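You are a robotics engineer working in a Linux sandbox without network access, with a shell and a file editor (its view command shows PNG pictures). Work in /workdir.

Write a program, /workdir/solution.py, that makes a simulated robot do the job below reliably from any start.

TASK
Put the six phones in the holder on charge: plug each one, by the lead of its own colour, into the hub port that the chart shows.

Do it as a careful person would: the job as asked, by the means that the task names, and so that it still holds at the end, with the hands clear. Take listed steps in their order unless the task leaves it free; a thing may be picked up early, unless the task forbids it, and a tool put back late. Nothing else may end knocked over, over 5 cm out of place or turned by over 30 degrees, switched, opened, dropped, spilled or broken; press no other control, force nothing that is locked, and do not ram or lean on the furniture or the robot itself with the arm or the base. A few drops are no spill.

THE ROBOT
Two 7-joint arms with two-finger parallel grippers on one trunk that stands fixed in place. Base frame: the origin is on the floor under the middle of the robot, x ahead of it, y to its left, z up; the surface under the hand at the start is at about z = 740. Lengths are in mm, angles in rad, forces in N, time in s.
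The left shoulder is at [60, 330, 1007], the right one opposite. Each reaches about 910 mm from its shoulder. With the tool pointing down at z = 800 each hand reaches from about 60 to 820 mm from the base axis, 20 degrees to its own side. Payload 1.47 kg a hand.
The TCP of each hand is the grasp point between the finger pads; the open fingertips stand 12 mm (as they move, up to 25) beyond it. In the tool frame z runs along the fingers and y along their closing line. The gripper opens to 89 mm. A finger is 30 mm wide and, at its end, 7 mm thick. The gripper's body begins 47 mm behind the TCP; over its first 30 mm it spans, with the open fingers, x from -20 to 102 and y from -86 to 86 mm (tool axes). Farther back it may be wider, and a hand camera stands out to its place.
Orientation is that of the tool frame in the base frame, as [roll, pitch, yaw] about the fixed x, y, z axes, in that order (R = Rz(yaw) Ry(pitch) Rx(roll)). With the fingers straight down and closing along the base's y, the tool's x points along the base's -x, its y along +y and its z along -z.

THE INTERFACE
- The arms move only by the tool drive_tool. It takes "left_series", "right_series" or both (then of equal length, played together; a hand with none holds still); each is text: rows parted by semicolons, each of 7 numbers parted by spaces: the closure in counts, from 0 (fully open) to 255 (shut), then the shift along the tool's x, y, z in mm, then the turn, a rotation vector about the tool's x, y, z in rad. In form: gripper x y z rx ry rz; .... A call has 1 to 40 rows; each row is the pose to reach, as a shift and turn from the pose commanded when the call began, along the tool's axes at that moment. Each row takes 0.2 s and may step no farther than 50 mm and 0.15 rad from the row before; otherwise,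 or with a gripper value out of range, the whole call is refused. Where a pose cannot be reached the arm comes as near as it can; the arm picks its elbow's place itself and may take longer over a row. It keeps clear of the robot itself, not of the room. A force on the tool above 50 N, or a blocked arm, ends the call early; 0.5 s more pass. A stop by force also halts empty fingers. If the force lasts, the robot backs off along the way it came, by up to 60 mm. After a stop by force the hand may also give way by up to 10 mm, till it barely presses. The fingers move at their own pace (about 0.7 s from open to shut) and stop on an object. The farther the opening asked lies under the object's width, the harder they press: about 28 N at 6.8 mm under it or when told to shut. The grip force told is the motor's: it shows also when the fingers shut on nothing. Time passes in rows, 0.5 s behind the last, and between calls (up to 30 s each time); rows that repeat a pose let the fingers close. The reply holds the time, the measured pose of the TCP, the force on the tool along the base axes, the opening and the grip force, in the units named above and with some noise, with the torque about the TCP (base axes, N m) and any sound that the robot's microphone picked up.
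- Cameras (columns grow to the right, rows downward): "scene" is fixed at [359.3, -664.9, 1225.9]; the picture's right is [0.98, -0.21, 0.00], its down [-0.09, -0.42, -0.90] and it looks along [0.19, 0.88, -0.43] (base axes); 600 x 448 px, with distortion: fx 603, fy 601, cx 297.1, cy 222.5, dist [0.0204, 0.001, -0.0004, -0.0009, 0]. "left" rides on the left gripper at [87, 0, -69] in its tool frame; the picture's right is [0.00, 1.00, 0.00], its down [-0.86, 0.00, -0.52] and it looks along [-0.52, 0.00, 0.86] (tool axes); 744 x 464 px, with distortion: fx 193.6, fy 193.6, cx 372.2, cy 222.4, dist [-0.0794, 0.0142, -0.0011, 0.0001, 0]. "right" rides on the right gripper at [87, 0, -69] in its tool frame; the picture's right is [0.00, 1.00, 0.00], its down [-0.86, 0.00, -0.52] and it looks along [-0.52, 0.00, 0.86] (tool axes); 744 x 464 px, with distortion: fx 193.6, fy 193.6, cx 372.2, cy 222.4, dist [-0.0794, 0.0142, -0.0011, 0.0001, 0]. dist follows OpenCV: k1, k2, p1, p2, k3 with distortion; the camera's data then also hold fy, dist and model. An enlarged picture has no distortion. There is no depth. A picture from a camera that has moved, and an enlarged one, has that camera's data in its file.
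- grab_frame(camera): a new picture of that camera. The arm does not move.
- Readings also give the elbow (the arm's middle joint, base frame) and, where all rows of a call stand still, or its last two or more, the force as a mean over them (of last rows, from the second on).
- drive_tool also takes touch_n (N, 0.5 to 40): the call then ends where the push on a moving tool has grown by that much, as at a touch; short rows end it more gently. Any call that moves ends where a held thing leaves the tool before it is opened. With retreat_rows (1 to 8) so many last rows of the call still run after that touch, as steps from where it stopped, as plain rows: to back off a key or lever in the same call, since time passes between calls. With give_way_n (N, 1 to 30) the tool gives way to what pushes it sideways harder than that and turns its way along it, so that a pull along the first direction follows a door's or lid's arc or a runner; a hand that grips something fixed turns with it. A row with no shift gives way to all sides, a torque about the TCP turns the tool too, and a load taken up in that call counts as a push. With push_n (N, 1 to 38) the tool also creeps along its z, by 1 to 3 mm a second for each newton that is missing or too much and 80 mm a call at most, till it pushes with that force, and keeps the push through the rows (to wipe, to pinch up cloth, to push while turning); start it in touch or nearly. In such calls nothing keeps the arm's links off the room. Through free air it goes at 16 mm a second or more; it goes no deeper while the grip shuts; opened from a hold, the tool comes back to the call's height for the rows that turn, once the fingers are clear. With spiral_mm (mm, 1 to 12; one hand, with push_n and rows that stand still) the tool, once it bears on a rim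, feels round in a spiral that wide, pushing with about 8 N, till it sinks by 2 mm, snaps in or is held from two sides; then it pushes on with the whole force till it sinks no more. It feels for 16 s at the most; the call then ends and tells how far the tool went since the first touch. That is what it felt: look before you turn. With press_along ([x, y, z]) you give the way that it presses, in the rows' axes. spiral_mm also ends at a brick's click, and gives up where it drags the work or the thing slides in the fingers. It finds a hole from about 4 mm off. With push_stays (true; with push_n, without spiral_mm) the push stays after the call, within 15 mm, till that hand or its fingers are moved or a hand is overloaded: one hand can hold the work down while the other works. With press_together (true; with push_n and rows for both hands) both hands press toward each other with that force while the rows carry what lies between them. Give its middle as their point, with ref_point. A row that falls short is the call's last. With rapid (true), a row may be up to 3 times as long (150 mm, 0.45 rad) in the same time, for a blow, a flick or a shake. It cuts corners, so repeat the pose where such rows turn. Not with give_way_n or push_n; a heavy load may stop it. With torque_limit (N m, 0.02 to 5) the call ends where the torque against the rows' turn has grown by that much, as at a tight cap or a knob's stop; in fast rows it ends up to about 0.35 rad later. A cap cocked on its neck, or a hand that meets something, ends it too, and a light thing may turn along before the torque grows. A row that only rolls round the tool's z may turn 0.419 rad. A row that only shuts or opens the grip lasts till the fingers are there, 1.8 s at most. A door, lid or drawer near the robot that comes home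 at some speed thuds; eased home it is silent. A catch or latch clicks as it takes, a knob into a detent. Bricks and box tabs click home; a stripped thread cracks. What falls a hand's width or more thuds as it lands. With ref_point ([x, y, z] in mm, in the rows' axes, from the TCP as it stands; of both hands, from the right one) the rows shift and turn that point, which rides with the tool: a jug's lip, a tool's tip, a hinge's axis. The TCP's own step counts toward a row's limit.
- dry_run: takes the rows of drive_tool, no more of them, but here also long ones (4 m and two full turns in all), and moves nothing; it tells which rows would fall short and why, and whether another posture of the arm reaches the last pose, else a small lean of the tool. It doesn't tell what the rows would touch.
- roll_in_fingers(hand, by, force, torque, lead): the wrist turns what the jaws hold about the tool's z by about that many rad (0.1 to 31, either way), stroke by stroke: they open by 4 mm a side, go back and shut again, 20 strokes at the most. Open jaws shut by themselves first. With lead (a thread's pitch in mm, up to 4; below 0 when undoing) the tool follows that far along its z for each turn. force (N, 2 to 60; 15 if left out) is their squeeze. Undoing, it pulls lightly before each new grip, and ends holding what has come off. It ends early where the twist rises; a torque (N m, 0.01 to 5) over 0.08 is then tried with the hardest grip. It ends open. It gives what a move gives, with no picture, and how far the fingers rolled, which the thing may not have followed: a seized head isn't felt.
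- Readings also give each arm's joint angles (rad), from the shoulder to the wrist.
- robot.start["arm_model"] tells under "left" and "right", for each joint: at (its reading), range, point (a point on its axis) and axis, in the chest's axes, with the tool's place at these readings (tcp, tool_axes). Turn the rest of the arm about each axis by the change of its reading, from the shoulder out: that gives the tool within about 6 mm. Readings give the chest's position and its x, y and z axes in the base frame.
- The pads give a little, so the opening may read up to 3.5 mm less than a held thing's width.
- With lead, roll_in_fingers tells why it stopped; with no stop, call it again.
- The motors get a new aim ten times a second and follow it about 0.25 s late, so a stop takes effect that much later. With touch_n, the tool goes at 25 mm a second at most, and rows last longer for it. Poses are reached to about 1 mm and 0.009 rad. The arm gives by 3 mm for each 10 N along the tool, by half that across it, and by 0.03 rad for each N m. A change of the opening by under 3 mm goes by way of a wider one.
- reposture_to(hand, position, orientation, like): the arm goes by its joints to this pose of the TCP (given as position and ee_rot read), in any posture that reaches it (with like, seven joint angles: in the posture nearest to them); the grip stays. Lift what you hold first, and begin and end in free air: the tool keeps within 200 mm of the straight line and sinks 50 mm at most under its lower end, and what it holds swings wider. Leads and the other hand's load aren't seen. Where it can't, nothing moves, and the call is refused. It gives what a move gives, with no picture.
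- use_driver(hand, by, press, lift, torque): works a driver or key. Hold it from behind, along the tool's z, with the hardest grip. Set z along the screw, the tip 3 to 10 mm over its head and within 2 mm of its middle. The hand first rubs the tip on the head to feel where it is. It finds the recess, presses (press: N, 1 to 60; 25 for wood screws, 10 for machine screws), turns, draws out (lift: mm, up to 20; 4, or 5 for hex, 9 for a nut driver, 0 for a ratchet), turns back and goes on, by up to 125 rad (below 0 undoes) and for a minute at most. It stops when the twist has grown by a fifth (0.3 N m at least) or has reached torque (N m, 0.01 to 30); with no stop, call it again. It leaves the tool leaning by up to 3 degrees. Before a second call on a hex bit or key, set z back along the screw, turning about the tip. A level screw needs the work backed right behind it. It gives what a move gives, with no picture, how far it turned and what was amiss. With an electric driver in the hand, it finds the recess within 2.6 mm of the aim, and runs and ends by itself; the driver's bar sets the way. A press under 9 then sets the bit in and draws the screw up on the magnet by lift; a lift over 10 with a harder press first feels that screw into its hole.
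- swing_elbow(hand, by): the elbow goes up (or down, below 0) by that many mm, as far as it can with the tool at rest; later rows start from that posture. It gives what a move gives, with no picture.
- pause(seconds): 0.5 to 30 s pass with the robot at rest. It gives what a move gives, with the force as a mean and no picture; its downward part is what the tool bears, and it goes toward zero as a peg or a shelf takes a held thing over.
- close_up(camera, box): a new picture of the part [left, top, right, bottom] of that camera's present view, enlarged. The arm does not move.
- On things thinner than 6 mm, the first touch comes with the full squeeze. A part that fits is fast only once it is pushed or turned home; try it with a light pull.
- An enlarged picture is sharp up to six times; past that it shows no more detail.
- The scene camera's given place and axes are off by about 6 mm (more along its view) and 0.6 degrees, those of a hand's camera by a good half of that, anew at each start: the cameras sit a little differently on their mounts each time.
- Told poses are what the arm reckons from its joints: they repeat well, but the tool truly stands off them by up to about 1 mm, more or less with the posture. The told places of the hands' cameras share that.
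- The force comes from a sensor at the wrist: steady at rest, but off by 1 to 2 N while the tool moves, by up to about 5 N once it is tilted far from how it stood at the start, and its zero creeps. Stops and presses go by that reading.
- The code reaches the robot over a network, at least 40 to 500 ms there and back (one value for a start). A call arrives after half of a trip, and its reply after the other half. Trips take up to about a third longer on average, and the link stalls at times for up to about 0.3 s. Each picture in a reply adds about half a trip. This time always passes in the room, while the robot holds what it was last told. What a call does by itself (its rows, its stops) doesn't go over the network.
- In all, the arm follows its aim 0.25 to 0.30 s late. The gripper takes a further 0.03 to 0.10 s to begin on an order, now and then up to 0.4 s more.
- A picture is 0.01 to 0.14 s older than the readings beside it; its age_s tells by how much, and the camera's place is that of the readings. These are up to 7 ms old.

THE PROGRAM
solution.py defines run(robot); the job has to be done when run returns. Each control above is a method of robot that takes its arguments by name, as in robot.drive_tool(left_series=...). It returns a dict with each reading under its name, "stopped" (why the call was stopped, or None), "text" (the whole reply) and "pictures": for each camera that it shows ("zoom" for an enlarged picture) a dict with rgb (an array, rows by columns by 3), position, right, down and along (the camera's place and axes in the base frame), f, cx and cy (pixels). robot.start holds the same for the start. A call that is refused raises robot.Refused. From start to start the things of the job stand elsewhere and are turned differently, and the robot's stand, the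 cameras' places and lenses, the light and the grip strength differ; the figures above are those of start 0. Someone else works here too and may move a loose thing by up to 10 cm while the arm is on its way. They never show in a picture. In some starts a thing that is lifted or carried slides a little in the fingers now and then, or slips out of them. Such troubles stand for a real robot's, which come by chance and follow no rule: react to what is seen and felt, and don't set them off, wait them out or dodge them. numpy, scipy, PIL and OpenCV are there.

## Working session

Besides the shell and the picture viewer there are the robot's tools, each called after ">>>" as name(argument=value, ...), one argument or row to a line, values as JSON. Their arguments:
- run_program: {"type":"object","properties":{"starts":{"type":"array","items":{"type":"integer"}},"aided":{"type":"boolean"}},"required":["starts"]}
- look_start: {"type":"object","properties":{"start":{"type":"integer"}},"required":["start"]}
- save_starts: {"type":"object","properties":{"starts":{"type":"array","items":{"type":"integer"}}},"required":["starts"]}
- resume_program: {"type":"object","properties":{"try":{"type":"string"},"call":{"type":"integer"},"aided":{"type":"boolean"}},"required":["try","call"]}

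Start 0 reads:
t: 0.0
left_position: [406.0, 346.0, 1082.4]
left_ee_rot: [-3.14, -0.002, 3.138]
left_force: [0.0, 0.0, 0.0]
left_wrist_torque: [0.0, 0.0, 0.0]
left_width: 88.7
left_grip_force: 0.1
left_joint angles: [-1.752, -1.21, 0.826, 2.04, 0.852, 1.99, 2.185]
left_elbow: [145.0, 79.7, 1144.2]
right_position: [505.2, -23.1, 1060.3]
right_ee_rot: [-3.141, 0.002, 3.14]
right_force: [0.0, 0.0, 0.0]
right_wrist_torque: [0.0, 0.0, 0.0]
right_width: 88.7
right_grip_force: 0.0
right_joint angles: [0.311, 0.229, 0.344, 1.504, -0.079, 1.422, -2.484]
right_elbow: [164.0, -278.0, 1281.2]
chest position: [-0.1, -0.1, 1007.0]
chest axes: [[1.0, 0.0, 0.0], [0.0, 1.0, 0.0], [0.0, 0.0, 1.0]]
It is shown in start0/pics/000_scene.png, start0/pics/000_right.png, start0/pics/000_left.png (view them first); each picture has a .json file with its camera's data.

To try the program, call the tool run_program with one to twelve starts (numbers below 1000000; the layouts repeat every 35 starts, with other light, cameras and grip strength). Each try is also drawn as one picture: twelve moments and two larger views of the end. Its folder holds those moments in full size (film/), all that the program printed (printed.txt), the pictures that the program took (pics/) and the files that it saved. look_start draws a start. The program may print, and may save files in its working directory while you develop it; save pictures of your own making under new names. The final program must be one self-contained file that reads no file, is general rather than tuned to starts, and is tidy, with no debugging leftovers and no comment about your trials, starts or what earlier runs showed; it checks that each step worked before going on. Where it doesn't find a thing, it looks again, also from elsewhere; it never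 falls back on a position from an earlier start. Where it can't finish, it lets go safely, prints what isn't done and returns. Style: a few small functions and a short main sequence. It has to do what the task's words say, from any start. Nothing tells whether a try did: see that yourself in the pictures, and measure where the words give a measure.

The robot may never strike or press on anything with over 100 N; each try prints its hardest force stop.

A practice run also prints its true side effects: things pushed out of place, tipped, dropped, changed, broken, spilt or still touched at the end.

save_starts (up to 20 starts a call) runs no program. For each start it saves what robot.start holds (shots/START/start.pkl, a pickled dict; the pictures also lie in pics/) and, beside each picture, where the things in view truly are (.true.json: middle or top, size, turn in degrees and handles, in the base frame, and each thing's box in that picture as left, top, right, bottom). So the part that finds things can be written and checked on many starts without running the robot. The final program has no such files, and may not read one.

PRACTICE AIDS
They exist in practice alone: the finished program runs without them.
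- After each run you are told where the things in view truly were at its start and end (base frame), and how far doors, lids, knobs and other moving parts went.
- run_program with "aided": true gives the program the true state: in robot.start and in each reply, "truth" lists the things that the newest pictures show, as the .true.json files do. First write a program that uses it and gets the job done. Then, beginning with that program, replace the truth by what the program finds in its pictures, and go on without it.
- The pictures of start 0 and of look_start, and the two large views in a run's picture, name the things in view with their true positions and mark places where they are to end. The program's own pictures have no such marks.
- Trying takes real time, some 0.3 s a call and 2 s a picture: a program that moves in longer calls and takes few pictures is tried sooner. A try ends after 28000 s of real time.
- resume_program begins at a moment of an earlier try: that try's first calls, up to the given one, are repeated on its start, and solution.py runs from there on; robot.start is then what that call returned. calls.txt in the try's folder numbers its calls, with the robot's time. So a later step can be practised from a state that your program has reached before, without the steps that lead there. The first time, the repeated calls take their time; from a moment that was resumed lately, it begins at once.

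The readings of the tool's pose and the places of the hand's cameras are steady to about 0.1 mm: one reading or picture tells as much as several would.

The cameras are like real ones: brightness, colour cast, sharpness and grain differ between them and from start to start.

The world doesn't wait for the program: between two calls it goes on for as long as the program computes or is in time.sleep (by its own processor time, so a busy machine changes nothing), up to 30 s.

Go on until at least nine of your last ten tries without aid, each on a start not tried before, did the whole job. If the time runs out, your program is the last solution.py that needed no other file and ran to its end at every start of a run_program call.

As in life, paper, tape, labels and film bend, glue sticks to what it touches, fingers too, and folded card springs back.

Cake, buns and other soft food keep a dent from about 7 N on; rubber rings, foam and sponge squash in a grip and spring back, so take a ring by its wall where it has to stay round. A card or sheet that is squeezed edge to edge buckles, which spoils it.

```bash
cd /workdir; ls -laR . | head -50; cat start0/pics/*.json; nproc; python3 --version
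```

```text
.:
total 16
drwxr-xr-x  4 agent agent 4096 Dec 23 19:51 .
drwxr-xr-x 22 root  root  4096 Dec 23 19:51 ..
drwxr-xr-x  2 agent agent 4096 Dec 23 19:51 pics
drwxr-xr-x  3 agent agent 4096 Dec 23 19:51 start0

./pics:
total 8
drwxr-xr-x 2 agent agent 4096 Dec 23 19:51 .
drwxr-xr-x 4 agent agent 4096 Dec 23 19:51 ..

./start0:
total 12
drwxr-xr-x 3 agent agent 4096 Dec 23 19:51 .
drwxr-xr-x 4 agent agent 4096 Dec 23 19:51 ..
drwxr-xr-x 2 agent agent 4096 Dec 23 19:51 pics

./start0/pics:
total 1516
drwxr-xr-x 2 agent agent   4096 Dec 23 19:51 .
drwxr-xr-x 3 agent agent   4096 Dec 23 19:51 ..
-rw-r--r-- 1 agent agent    272 Jan  1  1970 000_left.json
-rw-r--r-- 1 agent agent 559924 Jan  1  1970 000_left.png
-rw-r--r-- 1 agent agent    273 Jan  1  1970 000_right.json
-rw-r--r-- 1 agent agent 530955 Jan  1  1970 000_right.png
-rw-r--r-- 1 agent agent    274 Jan  1  1970 000_scene.json
-rw-r--r-- 1 agent agent 438038 Jan  1  1970 000_scene.png
{"position": [319.7, 346.0, 1152.4], "right": [0.0038, 1.0, -0.0028], "down": [0.8566, -0.0017, 0.516], "along": [0.516, -0.0044, -0.8566], "f": 193.6, "cx": 372.2, "cy": 222.4, "fy": 193.6, "dist": [-0.0794, 0.0142, -0.0011, 0.0001, 0], "model": "radial", "age_s": 0.031}{"position": [419.7, -23.1, 1129.8], "right": [0.0018, 1.0, -0.002], "down": [0.8552, -0.0005, 0.5183], "along": [0.5183, -0.0026, -0.8552], "f": 193.6, "cx": 372.2, "cy": 222.4, "fy": 193.6, "dist": [-0.0794, 0.0142, -0.0011, 0.0001, 0], "model": "radial", "age_s": 0.036}{"position": [359.3, -664.9, 1225.9], "right": [0.977, -0.2132, 0.0], "down": [-0.0924, -0.4234, -0.9012], "along": [0.1922, 0.8805, -0.4333], "f": 603.0, "cx": 297.1, "cy": 222.5, "fy": 601.0, "dist": [0.0204, 0.001, -0.0004, -0.0009, 0], "model": "radial", "age_s": 0.038}2
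Python 3.13.15
```

View /workdir/start0/pics/000_scene.png

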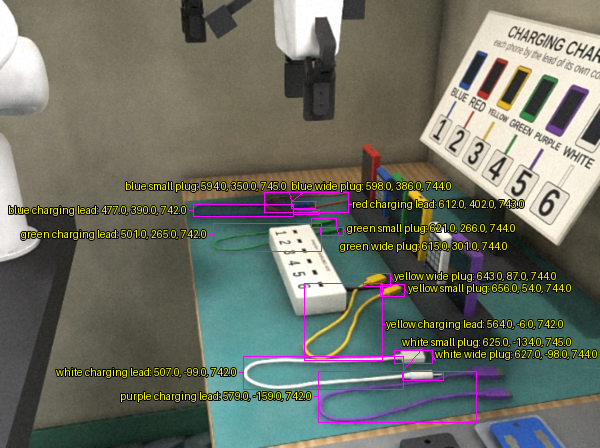

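View /workdir/start0/pics/000_right.png

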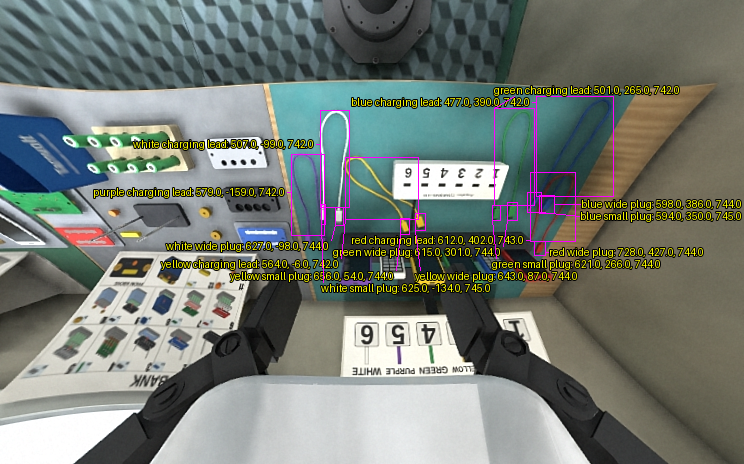

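View /workdir/start0/pics/000_left.png

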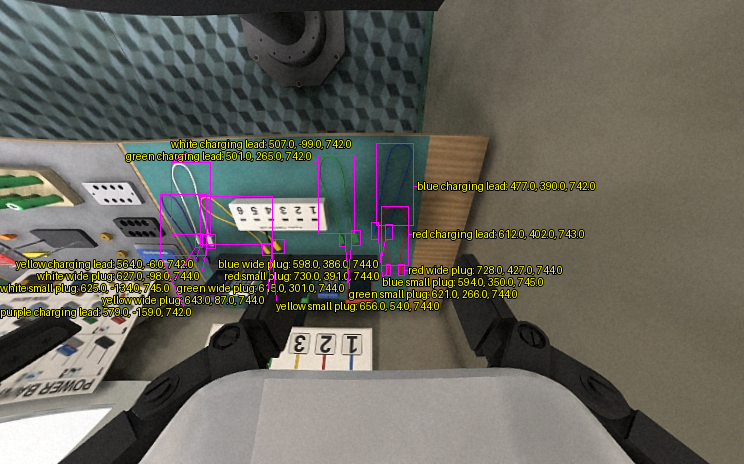

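>>> save_starts(
  starts=[0,1,2,3,4,5,6,7,8,9,10,11,12,13,14,15,16,17,18,19],
)

```text
shots/0: start.pkl, pics/000_scene.true.json, pics/000_right.true.json, pics/000_left.true.json
shots/1: start.pkl, pics/000_scene.true.json, pics/000_right.true.json, pics/000_left.true.json
shots/2: start.pkl, pics/000_scene.true.json, pics/000_right.true.json, pics/000_left.true.json
shots/3: start.pkl, pics/000_scene.true.json, pics/000_right.true.json, pics/000_left.true.json
shots/4: start.pkl, pics/000_scene.true.json, pics/000_right.true.json, pics/000_left.true.json
shots/5: start.pkl, pics/000_scene.true.json, pics/000_right.true.json, pics/000_left.true.json
shots/6: start.pkl, pics/000_scene.true.json, pics/000_right.true.json, pics/000_left.true.json
shots/7: start.pkl, pics/000_scene.true.json, pics/000_right.true.json, pics/000_left.true.json
shots/8: start.pkl, pics/000_scene.true.json, pics/000_right.true.json, pics/000_left.true.json
shots/9: start.pkl, pics/000_scene.true.json, pics/000_right.true.json, pics/000_left.true.json
shots/10: start.pkl, pics/000_scene.true.json, pics/000_right.true.json, pics/000_left.true.json
shots/11: start.pkl, pics/000_scene.true.json, pics/000_right.true.json, pics/000_left.true.json
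shots/12: start.pkl, pics/000_scene.true.json, pics/000_right.true.json, pics/000_left.true.json
shots/13: start.pkl, pics/000_scene.true.json, pics/000_right.true.json, pics/000_left.true.json
shots/14: start.pkl, pics/000_scene.true.json, pics/000_right.true.json, pics/000_left.true.json
shots/15: start.pkl, pics/000_scene.true.json, pics/000_right.true.json, pics/000_left.true.json
shots/16: start.pkl, pics/000_scene.true.json, pics/000_right.true.json, pics/000_left.true.json
shots/17: start.pkl, pics/000_scene.true.json, pics/000_right.true.json, pics/000_left.true.json
shots/18: start.pkl, pics/000_scene.true.json, pics/000_right.true.json, pics/000_left.true.json
shots/19: start.pkl, pics/000_scene.true.json, pics/000_right.true.json, pics/000_left.true.json
```

>>> look_start(
  start=1,
)

```text
t: 0.0
left_position: [573.4, 329.3, 1008.6]
left_ee_rot: [-3.141, 0.002, 3.141]
left_force: [0.0, 0.0, 0.0]
left_wrist_torque: [0.0, 0.0, 0.0]
left_width: 88.8
left_grip_force: 0.1
left_joint angles: [-0.764, 0.175, 0.831, 1.773, -0.136, 1.25, -3.042]
left_elbow: [149.1, 360.9, 1289.0]
right_position: [431.9, -164.9, 1017.0]
right_ee_rot: [-3.14, -0.002, -3.14]
right_force: [0.0, 0.0, 0.0]
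right_wrist_torque: [0.0, 0.0, 0.0]
right_width: 88.8
right_grip_force: 0.0
right_joint angles: [1.445, -0.401, -0.885, 2.133, -0.321, 1.288, -2.447]
right_elbow: [90.1, -418.0, 1290.1]
chest position: [0.1, -0.0, 1007.1]
chest axes: [[1.0, 0.0004, 0.0], [-0.0004, 1.0, 0.0], [0.0, 0.0, 1.0]]
pictures: runs/002_start1/pics/000_scene.png, runs/002_start1/pics/000_right.png, runs/002_start1/pics/000_left.png
```

```bash
cd /workdir; ls -R shots/0; cat shots/0/pics/*.true.json; python3 -c "
import pickle
s=pickle.load(open('shots/0/start.pkl','rb'))
for k,v in s.items():
    if k!='pictures': print(k,v)
print({k:list(v.keys()) for k,v in s['pictures'].items()})
"
```

```text
shots/0:
pics
start.pkl

shots/0/pics:
000_left.json
000_left.png
000_left.true.json
000_right.json
000_right.png
000_right.true.json
000_scene.json
000_scene.png
000_scene.true.json
{"time_s": 0.0, "things": [{"name": "red charging lead", "centre": [612.0, 402.0, 743.0], "corners": [[532.0, 418.0, 745.0], [536.0, 376.0, 744.0], [712.0, 390.0, 744.0], [707.0, 426.0, 744.0]], "top_z": 746.0, "box": [381, 206, 408, 265]}, {"name": "red wide plug", "centre": [728.0, 427.0, 744.0], "size": [16.0, 9.0, 46.0], "yaw": -86.0, "tilt": 90, "foot_top_z": [740.0, 749.0], "box": [398, 264, 404, 275]}, {"name": "red small plug", "centre": [730.0, 391.0, 744.0], "size": [13.0, 8.0, 42.0], "yaw": -86.0, "tilt": 90, "foot_top_z": [740.0, 748.0], "box": [386, 264, 390, 275]}, {"name": "blue charging lead", "centre": [477.0, 390.0, 742.0], "corners": [[391.0, 392.0, 742.0], [572.0, 354.0, 745.0], [577.0, 390.0, 744.0], [401.0, 425.0, 742.0]], "top_z": 745.0, "box": [376, 143, 413, 225]}, {"name": "blue wide plug", "centre": [598.0, 386.0, 744.0], "size": [16.0, 9.0, 46.0], "yaw": -101.0, "tilt": 90, "foot_top_z": [740.0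, 749.0], "box": [385, 224, 392, 239]}, {"name": "blue small plug", "centre": [594.0, 350.0, 745.0], "size": [10.0, 10.0, 49.0], "yaw": -101.0, "tilt": 90, "foot_top_z": [740.0, 750.0], "box": [371, 222, 378, 239]}, {"name": "green charging lead", "centre": [501.0, 265.0, 742.0], "corners": [[416.0, 267.0, 742.0], [422.0, 239.0, 742.0], [603.0, 263.0, 744.0], [595.0, 298.0, 744.0]], "top_z": 744.0, "box": [318, 155, 354, 233]}, {"name": "green wide plug", "centre": [615.0, 301.0, 744.0], "size": [16.0, 9.0, 46.0], "yaw": -81.0, "tilt": 90, "foot_top_z": [740.0, 749.0], "box": [351, 230, 360, 245]}, {"name": "green small plug", "centre": [621.0, 266.0, 744.0], "size": [13.0, 8.0, 42.0], "yaw": -81.0, "tilt": 90, "foot_top_z": [740.0, 748.0], "box": [339, 233, 345, 246]}, {"name": "yellow charging lead", "centre": [564.0, -6.0, 742.0], "corners": [[500.0, -56.0, 742.0], [517.0, -75.0, 742.0], [639.0, 47.0, 744.0], [624.0, 79.0, 744.0]], "top_z": 744.0, "box": [200, 196, 272, 244]}, {"name": "yellow wide plug", "centre": [643.0, 87.0, 744.0], "size": [16.0, 9.0, 46.0], "yaw": -68.0, "tilt": 90, "foot_top_z": [740.0, 749.0], "box": [271, 239, 284, 253]}, {"name": "yellow small plug", "centre": [656.0, 54.0, 744.0], "size": [13.0, 8.0, 42.0], "yaw": -68.0, "tilt": 90, "foot_top_z": [740.0, 748.0], "box": [262, 243, 272, 255]}, {"name": "white charging lead", "centre": [507.0, -99.0, 742.0], "corners": [[423.0, -100.0, 742.0], [603.0, -131.0, 745.0], [606.0, -95.0, 744.0], [426.0, -71.0, 742.0]], "top_z": 745.0, "box": [171, 162, 210, 234]}, {"name": "white wide plug", "centre": [627.0, -98.0, 744.0], "size": [16.0, 9.0, 46.0], "yaw": -98.0, "tilt": 90, "foot_top_z": [740.0, 749.0], "box": [206, 234, 215, 248]}, {"name": "white small plug", "centre": [625.0, -134.0, 745.0], "size":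 [10.0, 10.0, 49.0], "yaw": -98.0, "tilt": 90, "foot_top_z": [740.0, 750.0], "box": [195, 233, 202, 247]}, {"name": "purple charging lead", "centre": [579.0, -159.0, 742.0], "corners": [[500.0, -145.0, 742.0], [499.0, -177.0, 742.0], [674.0, -177.0, 744.0], [680.0, -141.0, 744.0]], "top_z": 744.0, "box": [160, 194, 206, 255]}]}{"time_s": 0.0, "things": [{"name": "red charging lead", "centre": [612.0, 402.0, 743.0], "corners": [[532.0, 418.0, 745.0], [536.0, 376.0, 744.0], [712.0, 390.0, 744.0], [707.0, 426.0, 744.0]], "top_z": 746.0, "box": [530, 172, 575, 241]}, {"name": "red wide plug", "centre": [728.0, 427.0, 744.0], "size": [16.0, 9.0, 46.0], "yaw": -86.0, "tilt": 90, "foot_top_z": [740.0, 749.0], "box": [534, 241, 545, 255]}, {"name": "red small plug", "centre": [730.0, 391.0, 744.0], "size": [13.0, 8.0, 42.0], "yaw": -86.0, "tilt": 90, "foot_top_z": [740.0, 748.0]}, {"name": "blue charging lead", "centre": [477.0, 390.0, 742.0], "corners": [[391.0, 392.0, 742.0], [572.0, 354.0, 745.0], [577.0, 390.0, 744.0], [401.0, 425.0, 742.0]], "top_z": 745.0, "box": [536, 96, 613, 196]}, {"name": "blue wide plug", "centre": [598.0, 386.0, 744.0], "size": [16.0, 9.0, 46.0], "yaw": -101.0, "tilt": 90, "foot_top_z": [740.0, 749.0], "box": [539, 195, 554, 213]}, {"name": "blue small plug", "centre": [594.0, 350.0, 745.0], "size": [10.0, 10.0, 49.0], "yaw": -101.0, "tilt": 90, "foot_top_z": [740.0, 750.0], "box": [527, 192, 541, 212]}, {"name": "green charging lead", "centre": [501.0, 265.0, 742.0], "corners": [[416.0, 267.0, 742.0], [422.0, 239.0, 742.0], [603.0, 263.0, 744.0], [595.0, 298.0, 744.0]], "top_z": 744.0, "box": [494, 108, 534, 205]}, {"name": "green wide plug", "centre": [615.0, 301.0, 744.0], "size": [16.0, 9.0, 46.0], "yaw": -81.0, "tilt": 90, "foot_top_z": [740.0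, 749.0], "box": [507, 202, 517, 220]}, {"name": "green small plug", "centre": [621.0, 266.0, 744.0], "size": [13.0, 8.0, 42.0], "yaw": -81.0, "tilt": 90, "foot_top_z": [740.0, 748.0], "box": [492, 205, 500, 220]}, {"name": "yellow charging lead", "centre": [564.0, -6.0, 742.0], "corners": [[500.0, -56.0, 742.0], [517.0, -75.0, 742.0], [639.0, 47.0, 744.0], [624.0, 79.0, 744.0]], "top_z": 744.0, "box": [345, 157, 418, 219]}, {"name": "yellow wide plug", "centre": [643.0, 87.0, 744.0], "size": [16.0, 9.0, 46.0], "yaw": -68.0, "tilt": 90, "foot_top_z": [740.0, 749.0], "box": [415, 213, 425, 230]}, {"name": "yellow small plug", "centre": [656.0, 54.0, 744.0], "size": [13.0, 8.0, 42.0], "yaw": -68.0, "tilt": 90, "foot_top_z": [740.0, 748.0], "box": [400, 218, 409, 234]}, {"name": "white charging lead", "centre": [507.0, -99.0, 742.0], "corners": [[423.0, -100.0, 742.0], [603.0, -131.0, 745.0], [606.0, -95.0, 744.0], [426.0, -71.0, 742.0]], "top_z": 745.0, "box": [320, 110, 349, 207]}, {"name": "white wide plug", "centre": [627.0, -98.0, 744.0], "size": [16.0, 9.0, 46.0], "yaw": -98.0, "tilt": 90, "foot_top_z": [740.0, 749.0], "box": [335, 207, 343, 225]}, {"name": "white small plug", "centre": [625.0, -134.0, 745.0], "size": [10.0, 10.0, 49.0], "yaw": -98.0, "tilt": 90, "foot_top_z": [740.0, 750.0], "box": [321, 204, 325, 224]}, {"name": "purple charging lead", "centre": [579.0, -159.0, 742.0], "corners": [[500.0, -145.0, 742.0], [499.0, -177.0, 742.0], [674.0, -177.0, 744.0], [680.0, -141.0, 744.0]], "top_z": 744.0, "box": [291, 154, 324, 235]}]}{"time_s": 0.0, "things": [{"name": "red charging lead", "centre": [612.0, 402.0, 743.0], "corners": [[532.0, 418.0, 745.0], [536.0, 376.0, 744.0], [712.0, 390.0, 744.0], [707.0, 426.0, 744.0]], "top_z": 746.0, "box": [264, 192, 348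, 212]}, {"name": "red wide plug", "centre": [728.0, 427.0, 744.0], "size": [16.0, 9.0, 46.0], "yaw": -86.0, "tilt": 90, "foot_top_z": [740.0, 749.0]}, {"name": "red small plug", "centre": [730.0, 391.0, 744.0], "size": [13.0, 8.0, 42.0], "yaw": -86.0, "tilt": 90, "foot_top_z": [740.0, 748.0]}, {"name": "blue charging lead", "centre": [477.0, 390.0, 742.0], "corners": [[391.0, 392.0, 742.0], [572.0, 354.0, 745.0], [577.0, 390.0, 744.0], [401.0, 425.0, 742.0]], "top_z": 745.0, "box": [193, 204, 293, 216]}, {"name": "blue wide plug", "centre": [598.0, 386.0, 744.0], "size": [16.0, 9.0, 46.0], "yaw": -101.0, "tilt": 90, "foot_top_z": [740.0, 749.0], "box": [291, 201, 315, 208]}, {"name": "blue small plug", "centre": [594.0, 350.0, 745.0], "size": [10.0, 10.0, 49.0], "yaw": -101.0, "tilt": 90, "foot_top_z": [740.0, 750.0], "box": [293, 209, 319, 214]}, {"name": "green charging lead", "centre": [501.0, 265.0, 742.0], "corners": [[416.0, 267.0, 742.0], [422.0, 239.0, 742.0], [603.0, 263.0, 744.0], [595.0, 298.0, 744.0]], "top_z": 744.0, "box": [213, 223, 321, 251]}, {"name": "green wide plug", "centre": [615.0, 301.0, 744.0], "size": [16.0, 9.0, 46.0], "yaw": -81.0, "tilt": 90, "foot_top_z": [740.0, 749.0], "box": [311, 218, 336, 227]}, {"name": "green small plug", "centre": [621.0, 266.0, 744.0], "size": [13.0, 8.0, 42.0], "yaw": -81.0, "tilt": 90, "foot_top_z": [740.0, 748.0], "box": [320, 227, 343, 235]}, {"name": "yellow charging lead", "centre": [564.0, -6.0, 742.0], "corners": [[500.0, -56.0, 742.0], [517.0, -75.0, 742.0], [639.0, 47.0, 744.0], [624.0, 79.0, 744.0]], "top_z": 744.0, "box": [304, 283, 382, 360]}, {"name": "yellow wide plug", "centre": [643.0, 87.0, 744.0], "size": [16.0, 9.0, 46.0], "yaw": -68.0, "tilt": 90, "foot_top_z": [740.0, 749.0], "box": [363, 273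, 390, 286]}, {"name": "yellow small plug", "centre": [656.0, 54.0, 744.0], "size": [13.0, 8.0, 42.0], "yaw": -68.0, "tilt": 90, "foot_top_z": [740.0, 748.0], "box": [380, 284, 404, 296]}, {"name": "white charging lead", "centre": [507.0, -99.0, 742.0], "corners": [[423.0, -100.0, 742.0], [603.0, -131.0, 745.0], [606.0, -95.0, 744.0], [426.0, -71.0, 742.0]], "top_z": 745.0, "box": [243, 356, 403, 389]}, {"name": "white wide plug", "centre": [627.0, -98.0, 744.0], "size": [16.0, 9.0, 46.0], "yaw": -98.0, "tilt": 90, "foot_top_z": [740.0, 749.0], "box": [394, 350, 432, 363]}, {"name": "white small plug", "centre": [625.0, -134.0, 745.0], "size": [10.0, 10.0, 49.0], "yaw": -98.0, "tilt": 90, "foot_top_z": [740.0, 750.0], "box": [402, 371, 443, 380]}, {"name": "purple charging lead", "centre": [579.0, -159.0, 742.0], "corners": [[500.0, -145.0, 742.0], [499.0, -177.0, 742.0], [674.0, -177.0, 744.0], [680.0, -141.0, 744.0]], "top_z": 744.0, "box": [318, 371, 476, 422]}]}stopped None
text t: 0.0
left_position: [406.0, 346.0, 1082.4]
left_ee_rot: [-3.14, -0.002, 3.138]
left_force: [0.0, 0.0, 0.0]
left_wrist_torque: [0.0, 0.0, 0.0]
left_width: 88.7
left_grip_force: 0.1
left_joint angles: [-1.752, -1.21, 0.826, 2.04, 0.852, 1.99, 2.185]
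left_elbow: [145.0, 79.7, 1144.2]
right_position: [505.2, -23.1, 1060.3]
right_ee_rot: [-3.141, 0.002, 3.14]
right_force: [0.0, 0.0, 0.0]
right_wrist_torque: [0.0, 0.0, 0.0]
right_width: 88.7
right_grip_force: 0.0
right_joint angles: [0.311, 0.229, 0.344, 1.504, -0.079, 1.422, -2.484]
right_elbow: [164.0, -278.0, 1281.2]
chest position: [-0.1, -0.1, 1007.0]
chest axes: [[1.0, 0.0, 0.0], [0.0, 1.0, 0.0], [0.0, 0.0, 1.0]]
t 0.0
left_position [406.0, 346.0, 1082.4]
left_ee_rot [-3.14, -0.002, 3.138]
left_force [0.0, 0.0, 0.0]
left_wrist_torque [0.0, 0.0, 0.0]
left_width 88.7
left_grip_force 0.1
left_joint angles [-1.752, -1.21, 0.826, 2.04, 0.852, 1.99, 2.185]
left_elbow [145.0, 79.7, 1144.2]
right_position [505.2, -23.1, 1060.3]
right_ee_rot [-3.141, 0.002, 3.14]
right_force [0.0, 0.0, 0.0]
right_wrist_torque [0.0, 0.0, 0.0]
right_width 88.7
right_grip_force 0.0
right_joint angles [0.311, 0.229, 0.344, 1.504, -0.079, 1.422, -2.484]
right_elbow [164.0, -278.0, 1281.2]
chest position [-0.1, -0.1, 1007.0]
chest axes [[1.0, 0.0, 0.0], [0.0, 1.0, 0.0], [0.0, 0.0, 1.0]]
arm_model {'left': {'at': [-1.75283, -1.20864, 0.82624, 2.04029, 0.85155, 1.98985, 2.18533], 'range': [[-3.05433, 3.05433], [-2.02458, 2.05949], [-3.05433, 3.05433], [-0.05236, 3.15905], [-3.05433, 3.05433], [-1.65806, 3.10669], [-3.05433, 3.05433]], 'point': [[60.0, 330.0, 0.0], [60.0, 330.0, 0.0], [109.6, 60.5, 103.8], [145.3, 79.9, 137.1], [362.2, 284.6, 322.4], [362.2, 284.6, 322.4], [406.2, 346.3, 225.3]], 'axis': [[0.0, 0.0, -1.0], [-0.9835, -0.181, 0.0], [-0.1693, 0.9197, -0.3542], [-0.7136, 0.1335, 0.6877], [-0.5297, -0.7453, -0.4049], [-0.8151, 0.5793, -0.0002], [0.0011, 0.0019, 1.0]], 'slides': [False, False, False, False, False, False, False], 'tcp': [406.0, 346.0, 75.5], 'tool_axes': [[-1.0, 0.0033, 0.0011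], [0.0033, 1.0, -0.0019], [-0.0011, -0.0019, -1.0]]}, 'right': {'at': [0.3098, 0.22829, 0.34331, 1.50395, -0.07871, 1.42209, -2.48378], 'range': [[-3.05433, 3.05433], [-2.02458, 2.05949], [-3.05433, 3.05433], [-0.05236, 3.15905], [-3.05433, 3.05433], [-1.65806, 3.10669], [-3.05433, 3.05433]], 'point': [[60.0, -330.0, 0.0], [60.0, -330.0, 0.0], [123.2, -309.8, 285.4], [163.6, -278.3, 274.2], [444.7, -69.3, 300.1], [444.7, -69.3, 300.1], [505.0, -23.0, 203.1]], 'axis': [[0.0, 0.0, 1.0], [-0.3049, 0.9524, 0.0], [0.2156, 0.069, 0.974], [-0.5994, 0.7968, 0.0762], [0.7835, 0.6036, -0.1476], [-0.6104, 0.7921, -0.0015], [0.0014, -0.0008, -1.0]], 'slides': [False, False, False, False, False, False, False], 'tcp': [505.2, -23.1, 53.3], 'tool_axes': [[-1.0, 0.0012, -0.0014], [0.0012, 1.0, -0.0008], [0.0014, -0.0008, -1.0]]}}
{'scene': ['position', 'right', 'down', 'along', 'f', 'cx', 'cy', 'fy', 'dist', 'model', 'age_s', 'rgb'], 'right': ['position', 'right', 'down', 'along', 'f', 'cx', 'cy', 'fy', 'dist', 'model', 'age_s', 'rgb'], 'left': ['position', 'right', 'down', 'along', 'f', 'cx', 'cy', 'fy', 'dist', 'model', 'age_s', 'rgb']}
```

>>> save_starts(
  starts=[20,21,22,23,24,25,26,27,28,29,30,31,32,33,34],
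)

```text
shots/20: start.pkl, pics/000_scene.true.json, pics/000_right.true.json, pics/000_left.true.json
shots/21: start.pkl, pics/000_scene.true.json, pics/000_right.true.json, pics/000_left.true.json
shots/22: start.pkl, pics/000_scene.true.json, pics/000_right.true.json, pics/000_left.true.json
shots/23: start.pkl, pics/000_scene.true.json, pics/000_right.true.json, pics/000_left.true.json
shots/24: start.pkl, pics/000_scene.true.json, pics/000_right.true.json, pics/000_left.true.json
shots/25: start.pkl, pics/000_scene.true.json, pics/000_right.true.json, pics/000_left.true.json
shots/26: start.pkl, pics/000_scene.true.json, pics/000_right.true.json, pics/000_left.true.json
shots/27: start.pkl, pics/000_scene.true.json, pics/000_right.true.json, pics/000_left.true.json
shots/28: start.pkl, pics/000_scene.true.json, pics/000_right.true.json, pics/000_left.true.json
shots/29: start.pkl, pics/000_scene.true.json, pics/000_right.true.json, pics/000_left.true.json
shots/30: start.pkl, pics/000_scene.true.json, pics/000_right.true.json, pics/000_left.true.json
shots/31: start.pkl, pics/000_scene.true.json, pics/000_right.true.json, pics/000_left.true.json
shots/32: start.pkl, pics/000_scene.true.json, pics/000_right.true.json, pics/000_left.true.json
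shots/33: start.pkl, pics/000_scene.true.json, pics/000_right.true.json, pics/000_left.true.json
shots/34: start.pkl, pics/000_scene.true.json, pics/000_right.true.json, pics/000_left.true.json
```

```bash
cd /workdir; mkdir -p tmp; cat > mont.py <<'E'
import pickle, numpy as np, cv2, sys
def load(i): return pickle.load(open(f'shots/{i}/start.pkl','rb'))
for k,rg in enumerate([range(0,9),range(9,18),range(18,27),range(27,35)]):
    ims=[]
    for i in rg:
        im=load(i)['pictures']['scene']['rgb'].copy()
        cv2.putText(im,str(i),(5,25),0,0.9,(255,255,0),2)
        ims.append(im)
    while len(ims)<9: ims.append(np.zeros_like(ims[0]))
    m=np.vstack([np.hstack(ims[j*3:j*3+3]) for j in range(3)])
    cv2.imwrite(f'tmp/m{k}.png',m[...,::-1])
E
python3 mont.py; python3 - <<'E'
import json,glob,collections
names=collections.Counter()
for f in glob.glob('/workdir/shots/*/pics/*.true.json'):
    for t in json.load(open(f))['things']: names[(t['name'],str(t.get('size')))]+=1
for k,v in sorted(names.items()): print(k,v)
E
```

```text
('blue charging lead', 'None') 105
('blue small plug', '[10.0, 10.0, 49.0]') 105
('blue wide plug', '[16.0, 9.0, 46.0]') 105
('green charging lead', 'None') 105
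('green small plug', '[13.0, 8.0, 42.0]') 105
('green wide plug', '[16.0, 9.0, 46.0]') 105
('purple charging lead', 'None') 105
('red charging lead', 'None') 105
('red small plug', '[13.0, 8.0, 42.0]') 105
('red wide plug', '[16.0, 9.0, 46.0]') 105
('white charging lead', 'None') 105
('white small plug', '[10.0, 10.0, 49.0]') 105
('white wide plug', '[16.0, 9.0, 46.0]') 105
('yellow charging lead', 'None') 105
('yellow small plug', '[13.0, 8.0, 42.0]') 105
('yellow wide plug', '[16.0, 9.0, 46.0]') 105
```

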